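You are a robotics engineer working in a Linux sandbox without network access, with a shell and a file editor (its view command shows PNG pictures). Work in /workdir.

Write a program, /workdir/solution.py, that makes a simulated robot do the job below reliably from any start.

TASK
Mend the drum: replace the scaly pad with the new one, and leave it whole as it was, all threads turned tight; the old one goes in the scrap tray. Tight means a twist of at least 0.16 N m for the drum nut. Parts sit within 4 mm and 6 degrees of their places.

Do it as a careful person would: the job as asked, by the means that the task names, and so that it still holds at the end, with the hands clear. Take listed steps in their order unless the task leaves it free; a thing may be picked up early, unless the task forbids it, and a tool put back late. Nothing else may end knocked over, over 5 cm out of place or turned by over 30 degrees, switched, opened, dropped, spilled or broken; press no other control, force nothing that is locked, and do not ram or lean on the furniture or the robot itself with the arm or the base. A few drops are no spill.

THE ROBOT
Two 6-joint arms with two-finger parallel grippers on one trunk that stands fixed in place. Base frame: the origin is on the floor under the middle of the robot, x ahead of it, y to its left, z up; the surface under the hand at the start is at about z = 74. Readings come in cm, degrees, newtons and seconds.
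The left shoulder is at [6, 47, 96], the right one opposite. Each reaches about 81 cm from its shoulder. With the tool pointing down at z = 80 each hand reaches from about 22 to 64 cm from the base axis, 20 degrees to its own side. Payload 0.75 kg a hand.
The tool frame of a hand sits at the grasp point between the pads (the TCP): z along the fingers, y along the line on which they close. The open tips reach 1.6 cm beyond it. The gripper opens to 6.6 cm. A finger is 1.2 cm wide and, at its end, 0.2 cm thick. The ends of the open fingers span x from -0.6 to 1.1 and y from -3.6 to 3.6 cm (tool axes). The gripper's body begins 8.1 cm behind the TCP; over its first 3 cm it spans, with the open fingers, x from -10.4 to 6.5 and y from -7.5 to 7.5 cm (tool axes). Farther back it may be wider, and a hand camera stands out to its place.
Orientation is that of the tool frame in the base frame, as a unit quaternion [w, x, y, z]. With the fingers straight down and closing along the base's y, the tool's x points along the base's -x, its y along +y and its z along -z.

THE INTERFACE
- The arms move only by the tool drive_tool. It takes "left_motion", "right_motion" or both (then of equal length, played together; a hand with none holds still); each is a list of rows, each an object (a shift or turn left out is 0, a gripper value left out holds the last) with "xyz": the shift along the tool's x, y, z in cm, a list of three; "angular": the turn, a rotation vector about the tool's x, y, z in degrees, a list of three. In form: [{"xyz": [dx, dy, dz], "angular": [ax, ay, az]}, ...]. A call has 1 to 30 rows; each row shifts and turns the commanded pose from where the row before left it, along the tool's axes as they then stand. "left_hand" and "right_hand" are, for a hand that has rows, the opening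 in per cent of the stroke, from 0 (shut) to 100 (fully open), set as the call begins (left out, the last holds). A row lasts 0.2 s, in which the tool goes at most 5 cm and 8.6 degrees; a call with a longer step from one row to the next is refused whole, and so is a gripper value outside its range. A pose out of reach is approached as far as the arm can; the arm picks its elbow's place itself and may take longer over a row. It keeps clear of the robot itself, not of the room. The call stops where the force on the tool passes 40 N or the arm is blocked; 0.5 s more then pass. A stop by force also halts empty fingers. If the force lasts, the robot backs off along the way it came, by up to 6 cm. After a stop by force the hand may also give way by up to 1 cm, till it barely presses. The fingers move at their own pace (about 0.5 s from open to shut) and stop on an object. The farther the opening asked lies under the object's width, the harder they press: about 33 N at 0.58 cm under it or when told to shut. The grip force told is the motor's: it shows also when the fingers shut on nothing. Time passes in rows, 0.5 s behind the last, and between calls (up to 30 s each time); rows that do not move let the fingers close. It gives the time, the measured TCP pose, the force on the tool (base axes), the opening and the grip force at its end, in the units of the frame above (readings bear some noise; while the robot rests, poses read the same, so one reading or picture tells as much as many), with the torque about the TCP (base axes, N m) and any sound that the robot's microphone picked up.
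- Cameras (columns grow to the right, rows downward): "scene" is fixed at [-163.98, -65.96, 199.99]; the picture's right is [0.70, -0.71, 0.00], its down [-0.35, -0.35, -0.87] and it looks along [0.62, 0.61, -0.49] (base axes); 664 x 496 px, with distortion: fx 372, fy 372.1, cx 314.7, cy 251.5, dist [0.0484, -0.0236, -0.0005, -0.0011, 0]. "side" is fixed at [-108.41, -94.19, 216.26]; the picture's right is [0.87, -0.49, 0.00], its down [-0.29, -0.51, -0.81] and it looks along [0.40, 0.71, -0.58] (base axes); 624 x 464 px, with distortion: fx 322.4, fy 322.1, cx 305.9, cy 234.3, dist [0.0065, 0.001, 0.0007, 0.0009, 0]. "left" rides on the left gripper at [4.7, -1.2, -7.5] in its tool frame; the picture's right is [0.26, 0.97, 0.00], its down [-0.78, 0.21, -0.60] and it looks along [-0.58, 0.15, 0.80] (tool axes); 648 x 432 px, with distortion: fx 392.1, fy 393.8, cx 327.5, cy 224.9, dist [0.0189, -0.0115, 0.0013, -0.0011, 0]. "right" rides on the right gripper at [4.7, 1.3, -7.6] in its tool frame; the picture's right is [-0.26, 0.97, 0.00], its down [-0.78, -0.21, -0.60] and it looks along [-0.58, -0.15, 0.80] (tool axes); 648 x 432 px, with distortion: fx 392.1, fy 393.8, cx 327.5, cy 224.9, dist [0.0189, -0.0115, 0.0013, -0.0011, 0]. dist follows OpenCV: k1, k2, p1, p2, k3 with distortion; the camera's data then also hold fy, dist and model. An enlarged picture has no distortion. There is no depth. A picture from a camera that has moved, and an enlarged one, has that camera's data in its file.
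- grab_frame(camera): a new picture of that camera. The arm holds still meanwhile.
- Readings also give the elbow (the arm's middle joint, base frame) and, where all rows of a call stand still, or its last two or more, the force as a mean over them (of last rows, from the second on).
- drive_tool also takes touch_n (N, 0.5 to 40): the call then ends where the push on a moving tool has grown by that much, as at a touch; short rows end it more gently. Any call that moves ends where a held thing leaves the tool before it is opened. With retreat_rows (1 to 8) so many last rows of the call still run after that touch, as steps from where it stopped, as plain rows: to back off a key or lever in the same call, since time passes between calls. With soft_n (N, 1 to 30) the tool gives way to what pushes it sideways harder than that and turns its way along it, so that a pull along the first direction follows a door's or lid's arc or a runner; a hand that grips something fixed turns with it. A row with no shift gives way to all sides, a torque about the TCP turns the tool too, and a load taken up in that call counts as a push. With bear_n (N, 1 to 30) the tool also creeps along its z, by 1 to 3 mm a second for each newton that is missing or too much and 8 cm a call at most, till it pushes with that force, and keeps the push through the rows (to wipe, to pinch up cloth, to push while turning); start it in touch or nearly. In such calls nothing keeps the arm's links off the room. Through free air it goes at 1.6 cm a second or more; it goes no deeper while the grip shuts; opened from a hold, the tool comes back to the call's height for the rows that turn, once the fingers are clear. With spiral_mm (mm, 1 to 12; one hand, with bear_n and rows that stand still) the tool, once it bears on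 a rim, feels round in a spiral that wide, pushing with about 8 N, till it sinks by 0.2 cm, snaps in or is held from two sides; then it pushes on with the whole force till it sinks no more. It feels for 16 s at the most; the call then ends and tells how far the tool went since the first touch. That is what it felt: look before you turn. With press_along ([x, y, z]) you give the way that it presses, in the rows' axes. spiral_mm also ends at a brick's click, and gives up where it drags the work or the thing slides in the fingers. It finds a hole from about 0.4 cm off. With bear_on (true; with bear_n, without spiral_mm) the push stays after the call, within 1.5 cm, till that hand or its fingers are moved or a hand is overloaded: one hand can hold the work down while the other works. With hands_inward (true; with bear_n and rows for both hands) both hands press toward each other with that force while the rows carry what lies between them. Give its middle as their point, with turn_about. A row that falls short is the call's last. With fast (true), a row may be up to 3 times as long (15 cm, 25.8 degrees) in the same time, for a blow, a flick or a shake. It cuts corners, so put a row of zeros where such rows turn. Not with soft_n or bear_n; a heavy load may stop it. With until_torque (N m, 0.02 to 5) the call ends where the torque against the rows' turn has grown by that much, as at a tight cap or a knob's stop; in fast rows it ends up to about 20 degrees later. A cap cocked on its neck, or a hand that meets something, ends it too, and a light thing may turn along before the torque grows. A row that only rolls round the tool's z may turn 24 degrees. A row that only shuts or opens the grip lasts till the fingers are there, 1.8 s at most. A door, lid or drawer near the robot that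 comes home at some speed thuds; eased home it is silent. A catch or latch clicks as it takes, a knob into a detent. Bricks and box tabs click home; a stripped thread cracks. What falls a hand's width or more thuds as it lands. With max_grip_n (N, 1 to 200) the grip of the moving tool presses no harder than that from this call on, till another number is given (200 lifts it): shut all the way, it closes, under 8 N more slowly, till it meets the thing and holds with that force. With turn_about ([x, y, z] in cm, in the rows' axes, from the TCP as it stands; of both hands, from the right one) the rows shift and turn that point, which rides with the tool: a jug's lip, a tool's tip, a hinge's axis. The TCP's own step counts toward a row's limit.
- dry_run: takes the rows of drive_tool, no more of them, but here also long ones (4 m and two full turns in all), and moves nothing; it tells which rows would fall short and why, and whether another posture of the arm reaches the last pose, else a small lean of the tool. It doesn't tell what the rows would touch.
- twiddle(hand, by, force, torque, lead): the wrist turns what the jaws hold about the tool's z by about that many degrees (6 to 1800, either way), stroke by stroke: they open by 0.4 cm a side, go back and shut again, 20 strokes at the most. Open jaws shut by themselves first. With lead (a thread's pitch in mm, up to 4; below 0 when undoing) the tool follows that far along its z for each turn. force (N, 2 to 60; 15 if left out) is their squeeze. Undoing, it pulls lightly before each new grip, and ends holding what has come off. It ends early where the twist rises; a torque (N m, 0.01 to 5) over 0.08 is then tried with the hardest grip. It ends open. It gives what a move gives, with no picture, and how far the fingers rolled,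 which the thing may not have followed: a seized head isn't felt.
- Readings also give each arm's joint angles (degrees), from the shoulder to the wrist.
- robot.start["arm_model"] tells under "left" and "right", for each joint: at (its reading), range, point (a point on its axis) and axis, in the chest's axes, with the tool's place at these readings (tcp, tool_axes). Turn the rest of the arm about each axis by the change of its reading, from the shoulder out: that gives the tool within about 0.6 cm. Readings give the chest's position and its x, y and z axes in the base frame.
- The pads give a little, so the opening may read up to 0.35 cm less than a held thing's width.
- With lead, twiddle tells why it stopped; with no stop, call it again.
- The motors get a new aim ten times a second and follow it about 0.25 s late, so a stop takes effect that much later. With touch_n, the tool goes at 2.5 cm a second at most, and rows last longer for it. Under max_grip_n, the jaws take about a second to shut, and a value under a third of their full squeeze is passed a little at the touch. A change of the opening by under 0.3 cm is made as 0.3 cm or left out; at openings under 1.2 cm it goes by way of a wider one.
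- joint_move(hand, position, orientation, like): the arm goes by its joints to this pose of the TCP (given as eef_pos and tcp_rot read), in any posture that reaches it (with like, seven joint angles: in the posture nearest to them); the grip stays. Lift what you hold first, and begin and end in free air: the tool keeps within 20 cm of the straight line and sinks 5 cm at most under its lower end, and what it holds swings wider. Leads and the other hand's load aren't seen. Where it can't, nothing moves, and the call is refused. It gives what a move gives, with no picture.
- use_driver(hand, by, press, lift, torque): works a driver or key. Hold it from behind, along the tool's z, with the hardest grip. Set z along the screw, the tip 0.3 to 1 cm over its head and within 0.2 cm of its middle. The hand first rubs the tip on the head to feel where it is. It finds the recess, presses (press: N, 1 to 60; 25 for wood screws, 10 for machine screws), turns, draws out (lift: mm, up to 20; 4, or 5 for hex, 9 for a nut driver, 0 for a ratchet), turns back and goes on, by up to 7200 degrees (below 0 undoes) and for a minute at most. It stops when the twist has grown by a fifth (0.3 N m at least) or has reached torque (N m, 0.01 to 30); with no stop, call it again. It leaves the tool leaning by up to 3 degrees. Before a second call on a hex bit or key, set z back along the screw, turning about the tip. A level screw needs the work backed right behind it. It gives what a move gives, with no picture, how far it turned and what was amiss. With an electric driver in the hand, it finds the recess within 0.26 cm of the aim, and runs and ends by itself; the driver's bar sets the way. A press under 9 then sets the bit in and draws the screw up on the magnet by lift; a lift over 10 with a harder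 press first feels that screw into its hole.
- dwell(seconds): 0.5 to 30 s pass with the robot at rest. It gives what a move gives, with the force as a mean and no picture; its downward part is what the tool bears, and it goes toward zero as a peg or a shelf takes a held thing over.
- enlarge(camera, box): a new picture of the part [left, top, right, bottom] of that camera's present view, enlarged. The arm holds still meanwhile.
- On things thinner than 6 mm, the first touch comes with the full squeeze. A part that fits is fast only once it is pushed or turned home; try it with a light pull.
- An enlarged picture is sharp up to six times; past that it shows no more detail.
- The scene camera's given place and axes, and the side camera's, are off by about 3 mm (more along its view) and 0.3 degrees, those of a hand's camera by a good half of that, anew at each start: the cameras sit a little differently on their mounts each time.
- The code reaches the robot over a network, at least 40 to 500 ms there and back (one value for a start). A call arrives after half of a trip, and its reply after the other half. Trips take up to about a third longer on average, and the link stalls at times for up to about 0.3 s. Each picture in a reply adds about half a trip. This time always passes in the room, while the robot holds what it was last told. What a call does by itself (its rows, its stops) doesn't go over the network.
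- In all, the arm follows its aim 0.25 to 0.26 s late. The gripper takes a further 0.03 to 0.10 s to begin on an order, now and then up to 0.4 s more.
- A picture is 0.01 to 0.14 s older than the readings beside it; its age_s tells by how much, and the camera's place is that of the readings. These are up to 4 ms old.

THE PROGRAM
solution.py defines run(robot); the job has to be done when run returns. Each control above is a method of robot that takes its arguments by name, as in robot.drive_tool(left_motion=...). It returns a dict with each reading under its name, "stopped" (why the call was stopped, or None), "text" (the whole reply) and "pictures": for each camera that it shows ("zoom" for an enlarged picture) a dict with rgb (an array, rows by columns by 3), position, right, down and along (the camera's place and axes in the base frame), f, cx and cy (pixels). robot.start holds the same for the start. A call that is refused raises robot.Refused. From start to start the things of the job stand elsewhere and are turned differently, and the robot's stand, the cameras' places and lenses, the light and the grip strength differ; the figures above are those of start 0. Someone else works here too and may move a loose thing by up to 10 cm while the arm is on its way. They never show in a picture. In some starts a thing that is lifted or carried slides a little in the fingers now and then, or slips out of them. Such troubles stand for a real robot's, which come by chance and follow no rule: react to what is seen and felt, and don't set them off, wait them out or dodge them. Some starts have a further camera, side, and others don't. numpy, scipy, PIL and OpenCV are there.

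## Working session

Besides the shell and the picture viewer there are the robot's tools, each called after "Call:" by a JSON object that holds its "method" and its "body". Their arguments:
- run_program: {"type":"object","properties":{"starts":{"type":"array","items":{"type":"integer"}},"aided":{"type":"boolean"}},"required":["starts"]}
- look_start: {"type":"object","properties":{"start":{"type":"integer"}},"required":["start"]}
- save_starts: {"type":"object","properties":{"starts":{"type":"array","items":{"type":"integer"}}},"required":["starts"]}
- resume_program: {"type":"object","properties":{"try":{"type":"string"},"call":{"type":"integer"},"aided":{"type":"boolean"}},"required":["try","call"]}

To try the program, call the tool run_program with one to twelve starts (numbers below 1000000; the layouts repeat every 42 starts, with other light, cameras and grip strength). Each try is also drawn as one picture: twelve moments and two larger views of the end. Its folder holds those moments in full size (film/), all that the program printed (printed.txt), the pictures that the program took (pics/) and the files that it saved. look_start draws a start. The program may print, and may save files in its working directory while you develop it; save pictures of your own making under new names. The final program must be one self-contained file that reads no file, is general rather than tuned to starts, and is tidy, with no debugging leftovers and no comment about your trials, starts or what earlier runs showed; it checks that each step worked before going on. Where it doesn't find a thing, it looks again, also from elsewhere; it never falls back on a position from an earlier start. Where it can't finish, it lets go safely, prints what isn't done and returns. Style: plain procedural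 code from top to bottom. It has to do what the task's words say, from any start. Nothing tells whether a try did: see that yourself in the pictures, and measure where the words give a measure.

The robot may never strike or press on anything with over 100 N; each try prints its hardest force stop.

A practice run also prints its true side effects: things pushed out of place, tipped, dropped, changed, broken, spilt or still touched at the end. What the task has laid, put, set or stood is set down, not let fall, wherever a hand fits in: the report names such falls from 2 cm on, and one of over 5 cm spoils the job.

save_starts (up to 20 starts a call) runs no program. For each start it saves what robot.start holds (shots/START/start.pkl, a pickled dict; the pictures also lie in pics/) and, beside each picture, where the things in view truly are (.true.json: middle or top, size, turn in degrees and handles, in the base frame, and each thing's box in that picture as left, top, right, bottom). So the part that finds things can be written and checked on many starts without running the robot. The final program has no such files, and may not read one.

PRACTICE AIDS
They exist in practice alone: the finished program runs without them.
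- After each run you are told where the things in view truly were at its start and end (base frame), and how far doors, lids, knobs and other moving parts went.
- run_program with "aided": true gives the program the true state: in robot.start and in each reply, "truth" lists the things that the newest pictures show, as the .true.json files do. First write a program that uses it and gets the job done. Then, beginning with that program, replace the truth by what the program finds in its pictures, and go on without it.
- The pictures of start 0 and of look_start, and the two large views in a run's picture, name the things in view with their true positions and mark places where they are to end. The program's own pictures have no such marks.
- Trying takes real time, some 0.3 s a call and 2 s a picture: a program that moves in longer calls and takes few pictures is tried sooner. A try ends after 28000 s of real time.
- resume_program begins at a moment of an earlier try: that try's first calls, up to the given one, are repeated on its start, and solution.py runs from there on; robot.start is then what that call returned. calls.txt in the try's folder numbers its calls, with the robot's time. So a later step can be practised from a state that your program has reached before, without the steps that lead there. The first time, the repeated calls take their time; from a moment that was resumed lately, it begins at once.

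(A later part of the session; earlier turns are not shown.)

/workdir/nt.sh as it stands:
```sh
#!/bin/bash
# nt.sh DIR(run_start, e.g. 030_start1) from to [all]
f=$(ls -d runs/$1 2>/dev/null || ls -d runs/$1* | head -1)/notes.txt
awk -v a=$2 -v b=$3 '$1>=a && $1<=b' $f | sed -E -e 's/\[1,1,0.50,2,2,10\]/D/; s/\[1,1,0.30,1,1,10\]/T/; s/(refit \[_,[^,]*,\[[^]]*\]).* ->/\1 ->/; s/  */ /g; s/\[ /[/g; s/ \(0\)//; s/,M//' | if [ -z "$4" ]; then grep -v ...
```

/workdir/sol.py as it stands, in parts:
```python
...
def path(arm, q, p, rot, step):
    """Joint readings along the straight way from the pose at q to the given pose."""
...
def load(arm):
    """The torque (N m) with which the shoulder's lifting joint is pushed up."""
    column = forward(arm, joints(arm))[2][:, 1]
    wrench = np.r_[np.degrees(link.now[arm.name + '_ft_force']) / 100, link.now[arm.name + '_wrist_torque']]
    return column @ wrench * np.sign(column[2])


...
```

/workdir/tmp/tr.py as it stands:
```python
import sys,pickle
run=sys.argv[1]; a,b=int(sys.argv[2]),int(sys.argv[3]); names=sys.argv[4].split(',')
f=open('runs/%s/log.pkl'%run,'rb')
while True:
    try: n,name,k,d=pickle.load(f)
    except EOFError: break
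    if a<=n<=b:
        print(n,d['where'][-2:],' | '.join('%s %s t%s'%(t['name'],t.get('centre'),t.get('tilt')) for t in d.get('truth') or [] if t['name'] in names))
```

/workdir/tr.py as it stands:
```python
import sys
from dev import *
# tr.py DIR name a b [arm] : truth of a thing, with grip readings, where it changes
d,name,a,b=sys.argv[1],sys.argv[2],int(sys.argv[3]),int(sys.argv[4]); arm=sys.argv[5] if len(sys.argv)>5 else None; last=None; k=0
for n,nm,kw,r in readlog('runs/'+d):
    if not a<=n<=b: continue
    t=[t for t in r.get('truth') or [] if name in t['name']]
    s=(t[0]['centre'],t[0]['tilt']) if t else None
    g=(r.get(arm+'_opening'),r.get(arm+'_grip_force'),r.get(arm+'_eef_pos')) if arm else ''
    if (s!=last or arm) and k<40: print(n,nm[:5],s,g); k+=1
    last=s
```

View /workdir/runs/063_start112/film.png

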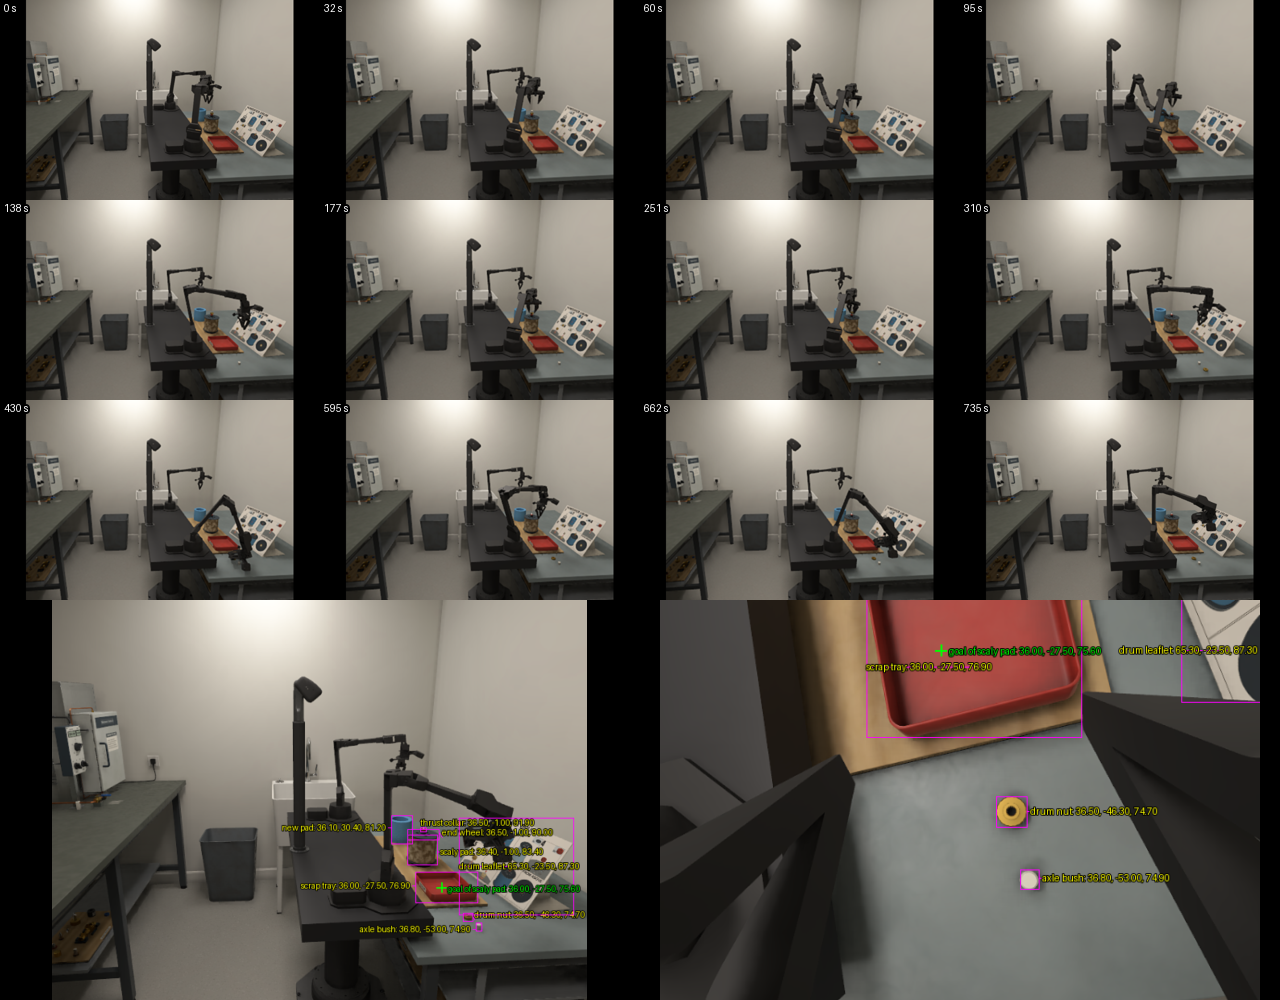

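```bash
cd /workdir && ./nt.sh 063_start112 180 330 | head -150; python3 tmp/tr.py 063_start112 180 481 "drum nut" | awk '{k=$0; sub(/^[0-9]+ \[[^]]*\]/,"",k); if (k!=p && k!=" ") print; p=k}' | head -50
```

```text
 180 299.4 !! ['heard: thud', 'stopped in row 7 (right hand): the held thing left the tool; the commanded pose is now the measured one']
 180 301.6 x travel Trouble('the drum nut slipped out of the fingers')
 180 301.6 x set_down Trouble('the drum nut slipped out of the fingers')
 180 301.6 x park Trouble('the drum nut slipped out of the fingers')
 181 304.2 free_hand -> None (1) 
 185 307.8 choose_places -> None (4) 
 196 319.2 examine -> <[36.48 -60.35 74. ] t[-2.1 -0.6] seen 1.00 sup 0.86> (9) 
 196 319.2 hunt -> <[36.48 -60.35 74. ] t[-2.1 -0.6] seen 1.00 sup 0.86> (11) 
 198 323.4 locate [_,drum nut,[36.48 -60.35 74. ],3] -> <[36.63 -60.34 73.73] t[-0.8 0.1] seen 1.00 sup 0.81> drum nut [37.4, -60.1, 74.7] t0
 199 325.2 hover -> None (1) 
 200 325.2 refit [_,drum nut,[36.63 -60.34 73.73] -> <[36.57 -60.3 73.79] t[-1. 0.2] seen 1.00 sup 0.67> drum nut [37.4, -60.1, 74.7] t0
 203 330.5 grip [right,0] -> 2.69 (1) 33.20
 203 330.5 pinch -> None (3) 
 205 332.5 refit [_,drum nut,[36.73 -60.36 77.79] -> <[36.92 -60.51 77.61] t[-0. 0.1] seen 0.66 sup 0.60> drum nut [37.5, -60.1, 78.8] t1
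 205 332.5 see_held [right,_] -> None [0.14 -0.06 2.29] [-9.2 -0. ]
 205 332.5 pick_up -> None (20) 
 209 339.6 refit [_,drum nut,[39.3 -46.55 78.19] -> <[39.26 -46.54 77.99] t[-0. 0.4] seen 0.68 sup 0.65> drum nut [39.9, -46.2, 79.1] t3
 209 339.6 see_held [right,_] -> None [0.21 -0.05 2.48] [-9.2 -0. ]
 210 339.6 !! ['stopped in row 3 (right hand): the held thing left the tool; the commanded pose is now the measured one']
 210 341.7 x travel Trouble('the drum nut slipped out of the fingers')
 210 341.7 x set_down Trouble('the drum nut slipped out of the fingers')
 210 341.7 x park Trouble('the drum nut slipped out of the fingers')
 211 345.1 free_hand -> None (1) 
 215 349.1 choose_places -> None (4) 
 226 360.9 examine -> <[35.43 -46.72 75.4 ] t[2.4 0.1] seen 1.00 sup 0.89> (9) 
 226 360.9 hunt -> <[35.43 -46.72 75.4 ] t[2.4 0.1] seen 1.00 sup 0.89> (11) 
 230 367.2 choose_places -> None (4) 
 235 376.8 refit [_,drum nut,[35.43 -46.72 75.4 ] -> <[35.36 -46.49 74.84] t[2.2 0.1] seen 1.00 sup 0.74> drum nut [36.4, -46.4, 74.7] t180
 235 376.8 refit [_,drum nut,[35.36 -46.49 74.84] -> <[35.35 -46.5 74.84] t[1.8 -0.3] seen 1.00 sup 0.60> drum nut [36.4, -46.4, 74.7] t180
 241 384.3 !! ['stopped in row 2 (right hand): the force on the tool passed its limit at 43 N (the readings are from after the stop); the commanded pose is now the measur
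 241 385.5 settle [right,[35.38 -47.49 75.02],0.10,0.12,8] -> False (6) miss [0.06 -0.49 0.26] [0.1 -0. -0.5]
 241 385.5 x rescue Trouble('something is in the way beside the drum nut')
 241 385.5 x pick_up Trouble('something is in the way beside the drum nut')
 241 385.5 x park Trouble('something is in the way beside the drum nut')
 243 390.7 free_hand -> None (2) 
 247 396.0 choose_places -> None (4) 
 258 407.7 examine -> <[35.46 -46.73 75.4 ] t[1.6 0.6] seen 1.00 sup 0.91> (9) 
 258 407.7 hunt -> <[35.46 -46.73 75.4 ] t[1.6 0.6] seen 1.00 sup 0.91> (11) 
 262 414.0 choose_places -> None (4) 
 267 423.4 refit [_,drum nut,[35.46 -46.73 75.4 ] -> <[35.33 -46.5 74.83] t[1.4 0.5] seen 1.00 sup 0.74> drum nut [36.4, -46.4, 74.7] t180
 267 423.4 refit [_,drum nut,[35.33 -46.5 74.83] -> <[35.33 -46.51 74.87] t[1.6 -0.5] seen 1.00 sup 0.59> drum nut [36.4, -46.4, 74.7] t180
 274 431.9 !! ['stopped in row 2 (right hand): the force on the tool passed its limit at 42 N (the readings are from after the stop); the commanded pose is now the measur
 274 433.2 settle [right,[35.35 -47.5 75.04],0.10,0.12,8] -> False (7) miss [0.02 -0.27 0.24] [0.2 -0. -0.5]
 274 433.2 x rescue Trouble('something is in the way beside the drum nut')
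 274 433.2 x pick_up Trouble('something is in the way beside the drum nut')
 274 433.2 x park Trouble('something is in the way beside the drum nut')
 276 438.4 free_hand -> None (2) 
 280 443.7 choose_places -> None (4) 
 291 455.0 examine -> <[35.48 -46.71 75.4 ] t[1.8 1.5] seen 1.00 sup 0.89> (9) 
 291 455.0 hunt -> <[35.48 -46.71 75.4 ] t[1.8 1.5] seen 1.00 sup 0.89> (11) 
 295 462.0 choose_places -> None (4) 
 300 471.4 refit [_,drum nut,[35.48 -46.71 75.4 ] -> <[35.32 -46.5 74.81] t[1.6 1.5] seen 1.00 sup 0.74> drum nut [36.4, -46.4, 74.7] t180
 300 471.4 refit [_,drum nut,[35.32 -46.5 74.81] -> <[35.31 -46.51 74.8 ] t[1.4 1. ] seen 1.00 sup 0.61> drum nut [36.4, -46.4, 74.7] t180
 307 480.1 !! ['stopped in row 2 (right hand): the force on the tool passed its limit at 44 N (the readings are from after the stop); the commanded pose is now the measur
 307 481.2 settle [right,[35.34 -47.49 74.97],0.10,0.12,8] -> False (7) miss [0.2 -0.41 0.33] [-0.4 -0.1 -0.6]
 307 481.2 x rescue Trouble('something is in the way beside the drum nut')
 307 481.2 x pick_up Trouble('something is in the way beside the drum nut')
 307 481.2 x park Trouble('something is in the way beside the drum nut')
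 309 486.5 free_hand -> None (2) 
 313 491.8 choose_places -> None (4) 
 324 503.4 examine -> <[35.47 -46.68 75.4 ] t[1.3 -1.8] seen 1.00 sup 0.92> (9) 
 324 503.4 hunt -> <[35.47 -46.68 75.4 ] t[1.3 -1.8] seen 1.00 sup 0.92> (11) 
 328 509.7 choose_places -> None (4) 
180 ['set_down', 'travel'] drum nut [37.4, -60.1, 74.8] t0
181 ['free_hand', 'travel'] drum nut [37.4, -60.1, 74.7] t0
203 ['pinch', 'grip'] drum nut [37.4, -60.2, 74.7] t1
204 ['pick_up', 'travel'] drum nut [37.5, -60.1, 78.8] t1
206 ['set_down', 'travel'] drum nut [37.5, -59.8, 101.0] t1
207 ['set_down', 'travel'] drum nut [39.5, -46.1, 100.4] t4
208 ['set_down', 'travel'] drum nut [39.9, -46.2, 79.1] t3
210 ['set_down', 'travel'] drum nut [36.4, -46.4, 74.7] t180
342 ['rescue', 'grip'] drum nut [36.3, -46.3, 74.7] t180
407 ['rescue', 'grip'] drum nut [36.5, -46.3, 74.7] t180
```

```bash
cd /workdir && sed -n 235,277p src/b_arm.py; sed -n 1,50p src/c_eye.py; cat src/e_survey.py src/d_calib.py
```

```text
        if not heave(arm, -.3) or load(arm) > limit:
            break
        if pose(arm)[0][2] < bottom:
            return True
    return False


def ease(arm, rise=0.):
    """Take the pressure off whatever the tool bears on, and rise by so much."""
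    top = pose(arm)[0][2] + rise
    for _ in range(20):
        if load(arm) < .3 * TOUCH and (not rise or pose(arm)[0][2] > top):
            break
        heave(arm, .5)


def reach(arm, p, rot, step=3., **options):
    """Travel to a pose; it is trouble if the arm doesn't get there."""
    for _ in range(2):
        travel(arm, p, rot, step, **options)
        there, axes = pose(arm)
        if np.linalg.norm(there - p) < 1.6 and np.linalg.norm(turn_vector(axes @ rot.T)) < 7:
            return
        if link.now['stopped']:
            raise Trouble('the %s arm was stopped on its way to %s' % (arm.name, np.round(p)))
    raise OutOfReach('the %s arm could not get to %s' % (arm.name, np.round(p)))


def go_over(arm, p, rot, **options):
    """Go to a pose by way of a height that clears the drum."""
    here, axes = pose(arm)
    far = np.linalg.norm((p - here)[:2]) > 12
    height = max(CARRY if far else min(here[2], p[2]), p[2] if p[2] < CARRY else CARRY)
    if here[2] < height - 1.5:
        reach(arm, at_height(here, height), axes)
    if p[2] < height - 1.5:
        reach(arm, at_height(p, height), rot)
    reach(arm, p, rot, **options)


def rest(arm):
    yaw = -20 * arm.side
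    go_over(arm, at_height(arm.shoulder + 32 * heading(yaw), TABLE + 36), pointing(yaw, 0), opening=STROKE)


# ---------------------------------------------------------------- pictures

def camera_axes(picture):
    return Rotation.from_matrix(np.stack([picture['right'], picture['down'], picture['along']], 1)).as_matrix()


def project(view, points):
    local = (points - view.eye) @ view.axes
    depth = np.maximum(local[..., 2], .5)
    x, y = local[..., 0] / depth, local[..., 1] / depth
    k1, k2, p1, p2, k3 = view.dist
    r2 = np.minimum(x * x + y * y, 1.5)
    gain = 1 + r2 * (k1 + r2 * (k2 + r2 * k3))
    x, y = x * gain + 2 * p1 * x * y + p2 * (r2 + 2 * x * x), y * gain + p1 * (r2 + 2 * y * y) + 2 * p2 * x * y
    return np.stack([x, y], -1) * view.focal + view.centre


def new_view(picture, eye, axes):
    image = 16 * np.sqrt(picture['rgb'].astype(np.float32))
    slope = np.linalg.norm(cv2.Sobel(cv2.GaussianBlur(image, (0, 0), 1.), cv2.CV_32F, 1, 0) / 8, axis=2)
    covered = np.ones(image.shape[:2], np.uint8)
    covered[3:-3, 3:-3] = 0
    return SimpleNamespace(image=image, grain=max(.5, float(np.median(slope))), covered=covered, eye=eye, axes=axes,
                           focal=np.array([picture['f'], picture.get('fy', picture['f'])]),
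                           centre=np.array([picture['cx'], picture['cy']]), dist=picture.get('dist', np.zeros(5)))


def cover(view, points, margin):
    """Mark the part of the picture that lies behind a convex body."""
    hull = cv2.convexHull(np.clip(project(view, points), -5000, 5000).astype(np.int32))
    cv2.fillConvexPoly(view.covered, hull, 1)
    cv2.polylines(view.covered, [hull], True, 1, 2 * margin)


def finger_edges(arm):
    closed = (STROKE - link.now[arm.name + '_opening']) / 2
    return (FINGERS + np.array([[[0, closed, 0]], [[0, -closed, 0]]])) * [1, -arm.side, 1]


def view_of(arm, picture):
    p, rot = pose(arm)
    view = new_view(picture, p + rot @ arm.eye, rot @ arm.eye_axes)
    view.q, view.tcp, view.rot = joints(arm), p, rot
    for finger in finger_edges(arm):
        ends = [finger[1] + 3.5 * (finger[0] - finger[1]), finger[2] + 2.6 * (finger[3] - finger[2])]
        cover(view, p + np.vstack([finger, ends]) @ rot.T, 4)
    return view



# ---------------------------------------------------------------- the surroundings

def bare_table(views, centre):
    """A map round centre: its places, and how far from each the smooth, bare table top goes on."""
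    bare, rough = False, False
    for view in views:
        places, colours, free = plan(view, centre, 24, .5)
        free = cv2.erode(free.astype(np.uint8), np.ones((3, 3)), borderValue=0) > 0
        shades, tints = np.log(colours + 4), tint(colours)
        slope = np.hypot(cv2.Sobel(shades, cv2.CV_32F, 1, 0), cv2.Sobel(shades, cv2.CV_32F, 0, 1)).max(2) / 8
        near = free & (np.linalg.norm(places - centre, axis=2) < 11) & (np.linalg.norm(tints - TABLE_TINT, axis=2) < .4)
        usual = np.median(tints[near], axis=0) if near.any() else TABLE_TINT
        bare = bare | free & (np.linalg.norm(tints - usual, axis=2) < .08)
        rough = rough | free & (slope > .014)
    return places, .5 * cv2.distanceTransform(cv2.medianBlur(np.uint8(bare & ~rough), 3), cv2.DIST_L2, 5)


def choose_places(arm, parts, margin=3.5):
    """Give each part a free place on the table beside the board, with that margin if there is so much.
    Where none is seen, the parts keep the places they have."""
    centre = at_height(arm.drum + [0, 52 * arm.side, 0], TABLE)
    views = []
    for swing in (-12, 12, 0, -25, 25):
        target = at_height(arm.shoulder + 36 * heading(bearing(arm, centre) + swing), TABLE)
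        views.append(view_from(arm, target, -10, 40))
        places, room = bare_table(views, centre)
        away = np.linalg.norm((places - arm.shoulder)[..., :2], axis=2)
        room *= (places[..., 0] > 31) & (away > 28) & (away < 50) & (np.linalg.norm((places - PAD.place)[..., :2], axis=2) > 18)
        for other in ORDER:
            if other not in parts:
                taken = other.home if other.home is not None and off_axle(arm, other.place) < 4 else other.place
                room = np.minimum(room, np.linalg.norm(places - taken, axis=2) - other.face[0] - 1)
        chosen = []
        for part in sorted(parts, key=lambda part: -part.face[0]):
            size = part.face[0]
            score = np.minimum(room - size, margin) - .04 * np.abs(away - 31 - 2 * size)
            best = np.unravel_index(score.argmax(), score.shape)
            if room[best] > size + 2:
                chosen.append((part, places[best]))
            room = np.minimum(room, np.linalg.norm(places - places[best], axis=2) - size - 1)
        if len(views) > 1 and len(chosen) == len(parts):
            for part, place in chosen:
                part.home = place
            return
    if any(part.home is None for part in parts):
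        raise Trouble('there is no free place on the table for the parts')


def search(arm, part, foot, radius, play):
    """Find an upright part near a place, looking from further sides if need be."""
    for x, y in ((0, 0), (0, 1), (0, -1), (1, 0), (-1, 0), (1, 1), (1, -1)):
        target = foot + part.face[1] * UP + .6 * radius * np.array([x, y, 0])
        found = locate(view_from(arm, target, 0, 20 + 2.6 * part.face[0]), part, foot, radius, play)
        if found and found.seen > .55:
            return found
    raise Trouble('the %s was not found' % part.name)


def find_tray(arm):
    """Make the middle of the scrap tray's floor the old pad's home. If that pad now hides it, the home stays."""
    for x, y in ((0, 26), (0, 33), (0, 19), (7, 26), (-7, 26)):
        centre = at_height(arm.drum + [x, y * arm.side, 0], BOARD + 2.2)
        places, colours, free = plan(view_from(arm, centre, -5, 42), centre, 26, .4)
        red = np.uint8(free & (np.linalg.norm(tint(colours) - TRAY_TINT, axis=2) < .42))
        count, labels, stats, _ = cv2.connectedComponentsWithStats(cv2.morphologyEx(red, cv2.MORPH_OPEN, np.ones((3, 3))))
        if count > 1:
            patch = places[labels == 1 + stats[1:, cv2.CC_STAT_AREA].argmax()]
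            middle, size, _ = cv2.minAreaRect(patch[:, :2].astype(np.float32))
            if 16.5 < min(size) and max(size) < 22:
                OLD_PAD.home = at_height(middle, BOARD + .4)
                return
    if OLD_PAD.home is None:
        raise Trouble('the scrap tray was not found')


# ---------------------------------------------------------------- calibration

def note_sighting(arm, view, wheel):
    arm.sightings.append((view.q, view.rot.T @ (wheel.p - view.tcp), view.rot.T @ wheel.rot[:, 2]))


def sighted(arm, sighting, offset):
    """The wheel's foot and axis by one sighting, if the joints read wrong by offset."""
    q, foot, axis = sighting
    p, rot, _ = forward(arm, q + offset)
    return p + rot @ foot, rot @ axis


def fit_offsets(arms):
    """Find the errors of the joint readings that make all sightings show one upright wheel."""
    def misses(x):
        result = [x[2:] / 1.8]
        for arm, offset in zip(arms, x[2:].reshape(-1, 6)):
            for sighting in arm.sightings:
                foot, axis = sighted(arm, sighting, offset)
                result += [(foot - [x[0], x[1], WHEEL.seat]) / .1, axis[:2] / .006]
        return np.concatenate(result)

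    first = sighted(arms[0], arms[0].sightings[0], arms[0].offset)[0]
    x = least_squares(misses, np.r_[first[:2], np.zeros(6 * len(arms))], loss='soft_l1', f_scale=2).x
    for arm, offset in zip(arms, x[2:].reshape(-1, 6)):
        arm.offset = offset
        arm.drum = sighted(arm, arm.sightings[-1], offset)[0]
    return misses(x)


def view_from(arm, target, pitch, distance, swing=0):
    """Look at target from that distance, with the fingers raised by at least pitch."""
    ray = arm.eye_axes @ [0, -.2, .98]
    for pitch in range(pitch, 65, 3):
        rot = pointing(bearing(arm, target) + swing, pitch)
        p = target - rot @ (distance * ray + arm.eye)
        if stretch(arm, p, rot) < 57.5:
            break
    try:
        go_over(arm, p, rot, opening=STROKE)
    except OutOfReach:
        pass
    return look(arm)


def find_drum(arms, arm):
    """Search the table for the drum's wheel, and calibrate the arm on a first view of it."""
    gazes = [other.drum for other in arms if other.drum is not None]
    gazes += [np.array([x, y, WHEEL.seat]) for x, y in ((41, 0), (41, -15), (41, 15), (30, 0), (54, 0))]
    for gaze in gazes:
        view = view_from(arm, gaze, 0, 36)
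        wheel = locate(view, WHEEL, gaze, 16, UNKNOWN, stack(ORDER[1:], []))
        if wheel and wheel.seen > .6:
            note_sighting(arm, view, wheel)
            fit_offsets([other for other in arms if other.sightings])
            return
    raise Trouble('the drum was not found')


def calibrate(arms, arm):
    rest_of_stack = stack(ORDER[1:], [])
    arm.sightings, arm.offset = [], np.zeros(6)
    find_drum(arms, arm)
    for pitch, distance, swing in ((24, 25, 0), (5, 27, -30 * arm.side), (5, 27, 30 * arm.side), (0, 24, 0)):
        view = view_from(arm, arm.drum + 1.2 * UP, pitch, distance, swing)
        wheel = locate(view, WHEEL, arm.drum, 4, UNKNOWN, rest_of_stack)
        if wheel:
            note_sighting(arm, view, wheel)
            fit_offsets([other for other in arms if other.sightings])
    if len(arm.sightings) < 3:
        raise Trouble('the %s arm could not be calibrated' % arm.name)
```

```bash
cd /workdir && grep -n "heard\|slipped" runs/063_start113/notes.txt | head; python3 tmp/tr.py 063_start113 100 743 "drum nut" | awk '{k=$0; sub(/^[0-9]+ \[[^]]*\]/,"",k); if (k!=p && k!=" ") print; p=k}' | tail -12
```

```text
71:  60   76.5   !! ['heard: pop']
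204: 183  274.1    !! ['heard: thud', 'stopped in row 6 (left hand): the held thing left the tool; the commanded pose is now the measured one']
205: 183  276.7   x travel Trouble('the drum nut slipped out of the fingers')
206: 183  276.7  x set_down Trouble('the drum nut slipped out of the fingers')
207: 183  276.7 x park Trouble('the drum nut slipped out of the fingers')
615 ['pick_up', 'hunt'] drum nut [79.8, 27.6, 75.4] t90
619 ['pick_up', 'hunt'] drum nut [79.8, 27.6, 75.4] t90
633 ['pick_up', 'hunt'] drum nut [79.8, 27.6, 75.4] t90
647 ['pick_up', 'hunt'] drum nut [79.8, 27.6, 75.4] t90
651 ['pick_up', 'hunt'] drum nut [79.8, 27.6, 75.4] t90
665 ['pick_up', 'hunt'] drum nut [79.8, 27.6, 75.4] t90
679 ['pick_up', 'hunt'] drum nut [79.8, 27.6, 75.4] t90
683 ['pick_up', 'hunt'] drum nut [79.8, 27.6, 75.4] t90
697 ['pick_up', 'hunt'] drum nut [79.8, 27.6, 75.4] t90
711 ['pick_up', 'hunt'] drum nut [79.8, 27.6, 75.4] t90
715 ['pick_up', 'hunt'] drum nut [79.8, 27.6, 75.4] t90
729 ['pick_up', 'hunt'] drum nut [79.8, 27.6, 75.4] t90
```

View /workdir/runs/063_start113/film.png

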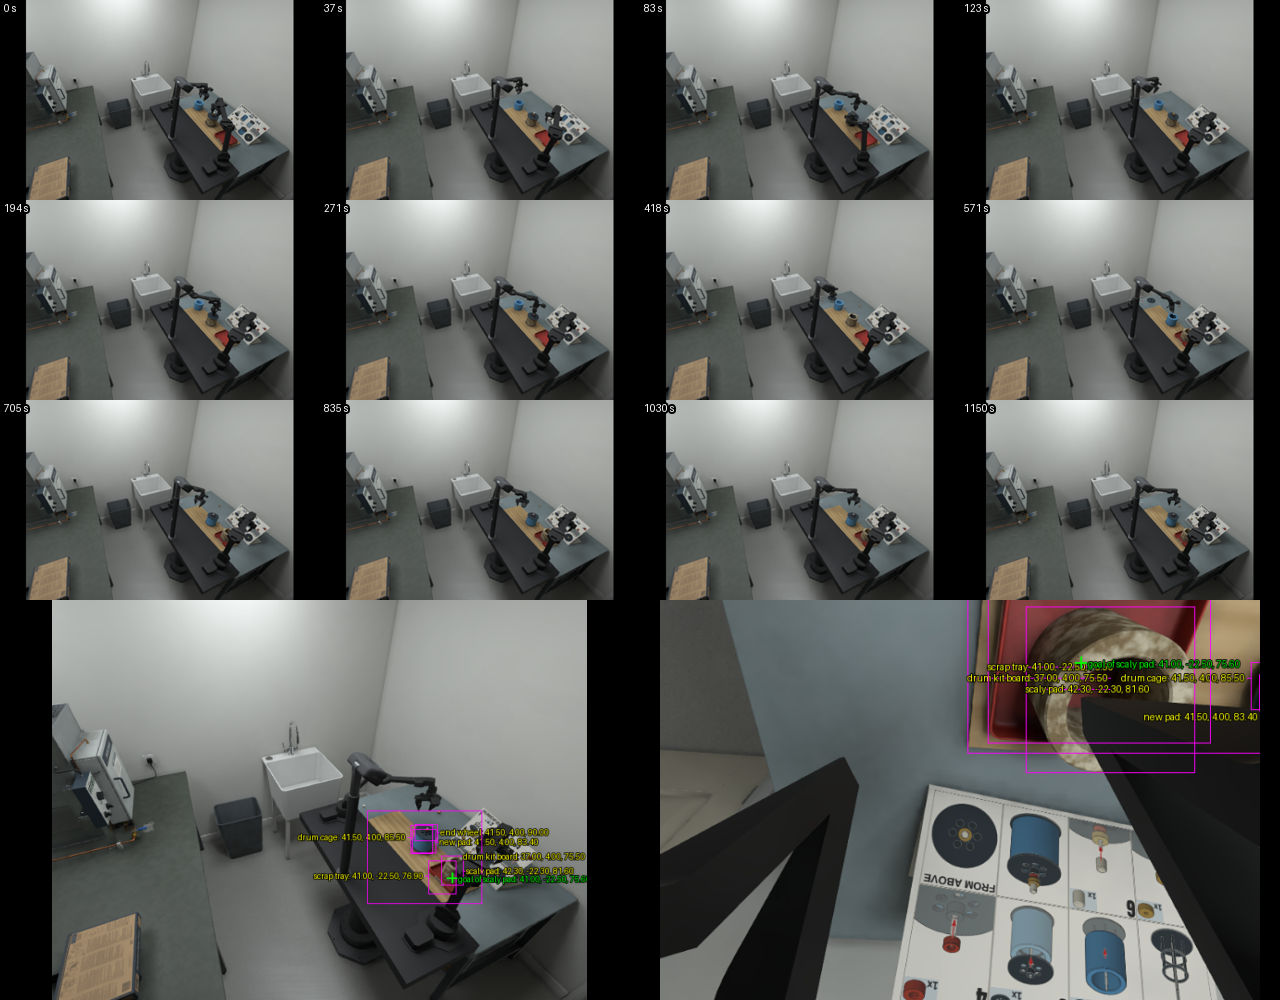

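```bash
cd /workdir && cat > tmp/slips.py <<'EOF'
import sys,pickle,glob,re,os
import numpy as np
for run in sys.argv[1:]:
  for d in sorted(glob.glob('runs/%s_start*'%run), key=lambda s:int(s.split('start')[1])):
    if not os.path.exists(d+'/log.pkl'): continue
    notes=open(d+'/notes.txt').read().split('\n')
    ev=[]
    for l in notes:
        m=re.match(r"\s*(\d+).* x (\w+) Trouble\('the (.*) slipped out",l)
        if m and (not ev or ev[-1][0]!=int(m[1])): ev.append((int(m[1]),m[3]))
    if not ev: continue
    ok='mended' in open(d+'/printed.txt').read()
    L={}
    f=open(d+'/log.pkl','rb')
    while True:
        try: n,name,k,x=pickle.load(f)
        except EOFError: break
        x.pop('pictures',None); L[n]=(name,k,x)
    for n,part in ev:
        name,k,x=L[n]; arm='left' if 'left_motion' in k else 'right'
        p=np.array(x[arm+'_eef_pos']); land=None
        for j in range(n+1,n+60):
            if j in L:
                for t in L[j][2].get('truth') or []:
                    if t['name']==part and land is None: land=t
        print(d[5:],'OK ' if ok else 'BAD',n,part,x['where'][-3:-1],'rows',len(k[arm+'_motion']),re.findall(r'row (\d+)',x['stopped'] or ''),np.round(p),'->',land and (land['centre'],land['tilt']), land and round(float(np.linalg.norm((land['centre']-p)[:2]))))
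EOF
python3 tmp/slips.py 036 042 046 049 054 055 059 060 063
```

```text
036_start11 BAD 452 drum nut ['put_on', 'thread_on'] rows 8 ['6'] [ 36. -60.  95.] -> ([56.5, -46.3, 75.5], 90) 25
036_start23 BAD 162 drum nut ['park', 'unscrew'] rows 13 ['6'] [43.  5. 95.] -> ([41.5, 4.0, 93.9], 0) 1
036_start23 BAD 377 end wheel ['mount', 'pick_up'] rows 6 ['6'] [50. 57. 81.] -> ([49.7, 57.1, 75.4], 0) 0
036_start26 BAD 140 drum nut ['park', 'unscrew'] rows 13 ['6'] [48. 11. 95.] -> ([46.5, 9.0, 93.9], 0) 2
036_start27 BAD 368 end wheel ['mount', 'pick_up'] rows 6 ['6'] [50. 54. 81.] -> ([49.9, 54.1, 75.4], 0) 0
036_start28 BAD 145 drum nut ['park', 'unscrew'] rows 13 ['9'] [37. -1. 95.] -> ([36.6, -0.8, 93.9], 0) 1
036_start30 BAD 144 drum nut ['park', 'unscrew'] rows 13 ['7'] [43.  6. 95.] -> ([41.5, 4.0, 93.9], 0) 2
036_start32 BAD 196 thrust collar ['park', 'set_down'] rows 8 ['8'] [ 39. -52.  80.] -> ([39.2, -52.0, 74.5], 0) 0
042_start33 OK  402 thrust collar ['put_on', 'thread_on'] rows 8 ['6'] [ 38. -51.  95.] -> ([37.7, -51.3, 74.5], 0) 0
042_start35 BAD 318 new pad ['slip_on', 'slide'] rows 3 ['1'] [39. 12. 97.] -> ([35.5, 22.5, 82.3], 11) 11
042_start36 BAD 662 axle bush ['put_on', 'thread_on'] rows 18 ['1'] [ 33. -51. 102.] -> ([25.5, -47.3, 74.9], 90) 9
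042_start37 OK  211 thrust collar ['park', 'set_down'] rows 8 ['7'] [39. 49. 85.] -> ([38.4, 48.8, 74.5], 0) 0
042_start145 OK  248 end wheel ['park', 'set_down'] rows 7 ['4'] [49. 57. 91.] -> ([49.1, 57.7, 75.4], 0) 1
042_start145 OK  378 end wheel ['mount', 'pick_up'] rows 6 ['6'] [48. 57. 81.] -> ([48.6, 56.9, 75.4], 0) 0
046_start26 OK  446 drum nut ['put_on', 'thread_on'] rows 8 ['8'] [ 31.  67. 102.] -> ([31.5, 67.7, 74.7], 0) 0
046_start35 OK  310 new pad ['fit_pad', 'raise_pad'] rows 16 ['16'] [ 38.  42. 112.] -> ([34.7, 37.3, 81.2], 0) 5
046_start47 OK  273 scaly pad ['raise_pad', 'slide'] rows 3 ['3'] [40. -5. 93.] -> ([36.4, -1.0, 83.4], 0) 5
046_start47 OK  292 scaly pad ['raise_pad', 'slide'] rows 2 ['1'] [41. -5. 93.] -> ([36.4, -1.1, 83.4], 0) 6
046_start47 OK  311 scaly pad ['raise_pad', 'slide'] rows 2 ['1'] [41. -5. 97.] -> ([36.4, -1.0, 83.4], 0) 6
046_start49 OK  155 drum nut ['park', 'unscrew'] rows 13 [] [41.  3. 95.] -> ([41.2, 4.5, 94.0], 2) 2
049_start61 OK  264 end wheel ['park', 'set_down'] rows 4 ['3'] [49. 56. 79.] -> ([49.3, 55.7, 75.4], 0) 0
049_start61 OK  457 thrust collar ['put_on', 'thread_on'] rows 16 ['1'] [ 38.  48. 102.] -> ([37.7, 49.4, 74.5], 0) 1
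049_start63 OK  402 thrust collar ['put_on', 'thread_on'] rows 8 ['8'] [ 38.  48. 102.] -> ([38.2, 48.5, 74.5], 0) 0
049_start65 OK  484 drum nut ['mount', 'pick_up'] rows 6 ['6'] [44. 51. 80.] -> ([43.2, 50.6, 74.7], 0) 1
049_start66 OK  237 thrust collar ['park', 'set_down'] rows 8 ['8'] [36. 59. 80.] -> ([35.8, 58.8, 74.5], 0) 0
054_start72 BAD 168 drum nut ['park', 'unscrew'] rows 13 ['8'] [43.  5. 95.] -> ([41.7, 3.8, 93.9], 0) 2
054_start72 BAD 363 new pad ['slip_on', 'slide'] rows 3 ['1'] [46.  8. 99.] -> ([41.5, 3.8, 83.4], 0) 6
055_start75 BAD 169 drum nut ['park', 'set_down'] rows 18 ['5'] [ 37. -20. 102.] -> ([18.8, -20.3, 75.9], 0) 18
055_start77 OK  363 end wheel ['mount', 'pick_up'] rows 4 ['4'] [49. 60. 82.] -> ([48.8, 59.8, 75.4], 0) 0
055_start79 OK  449 thrust collar ['put_on', 'thread_on'] rows 8 ['8'] [ 38.  49. 100.] -> ([38.0, 48.6, 74.5], 0) 0
055_start81 OK  167 drum nut ['lift_off', 'slide'] rows 2 ['2'] [37.  5. 98.] -> ([36.5, 4.0, 93.9], 0) 1
055_start81 OK  184 drum nut ['park', 'unscrew'] rows 13 ['6'] [38.  6. 95.] -> ([36.5, 4.0, 93.9], 0) 2
055_start87 OK  156 drum nut ['park', 'unscrew'] rows 13 ['5'] [43.  6. 95.] -> ([41.5, 4.0, 93.9], 0) 2
059_start93 OK  174 drum nut ['park', 'set_down'] rows 8 ['8'] [ 36. -60.  80.] -> ([36.2, -60.4, 74.7], 0) 0
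059_start96 OK  155 drum nut ['park', 'unscrew'] rows 13 ['7'] [43.  5. 95.] -> ([41.5, 3.9, 93.9], 0) 2
059_start96 OK  184 drum nut ['park', 'unscrew'] rows 13 ['5'] [43.  5. 95.] -> ([41.5, 3.9, 93.9], 0) 2
059_start96 OK  209 drum nut ['park', 'unscrew'] rows 13 ['7'] [43.  6. 95.] -> ([41.5, 3.9, 93.9], 0) 2
059_start98 OK  568 drum nut ['put_on', 'thread_on'] rows 20 ['8'] [ 36.  39. 101.] -> ([35.4, 44.0, 74.7], 0) 5
059_start99 OK  216 thrust collar ['park', 'set_down'] rows 7 ['7'] [ 31. -67.  80.] -> ([31.0, -66.9, 74.5], 0) 0
059_start99 OK  617 drum nut ['put_on', 'thread_on'] rows 8 ['1'] [ 52. -65.  81.] -> ([47.8, -63.7, 75.4], 90) 4
060_start104 OK  185 drum nut ['park', 'set_down'] rows 8 ['7'] [ 34. -65.  84.] -> ([33.9, -65.3, 74.7], 0) 0
060_start108 BAD 268 end wheel ['park', 'set_down'] rows 7 ['5'] [49. 56. 88.] -> ([49.6, 43.2, 75.4], 180) 12
063_start112 BAD 180 drum nut ['park', 'set_down'] rows 8 ['7'] [ 37. -61.  85.] -> ([37.4, -60.1, 74.7], 0) 1
063_start112 BAD 210 drum nut ['park', 'set_down'] rows 3 ['3'] [ 40. -47.  78.] -> ([36.4, -46.4, 74.7], 180) 3
063_start113 BAD 183 drum nut ['park', 'set_down'] rows 20 ['6'] [ 39.  20. 102.] -> ([79.8, 27.6, 75.4], 90) 41
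063_start114 OK  492 drum nut ['put_on', 'thread_on'] rows 8 ['5'] [36. 59. 91.] -> ([38.8, 43.8, 74.7], 0) 15
063_start114 OK  524 drum nut ['pick_up', 'rescue'] rows 13 ['5'] [35. 56. 85.] -> ([35.3, 56.0, 74.7], 0) 0
063_start119 OK  389 thrust collar ['put_on', 'thread_on'] rows 8 ['7'] [36. 61. 98.] -> ([35.9, 60.1, 74.5], 0) 1
063_start120 OK  147 drum nut ['park', 'unscrew'] rows 13 ['6'] [35. -0. 95.] -> ([36.5, -1.0, 93.9], 0) 2
063_start120 OK  452 thrust collar ['put_on', 'thread_on'] rows 8 ['8'] [ 36. -47. 102.] -> ([34.8, -46.9, 74.5], 0) 1
063_start123 OK  170 drum nut ['park', 'lift_off'] rows 1 [] [ 36.   5. 102.] -> ([36.5, 4.0, 93.9], 0) 1
```

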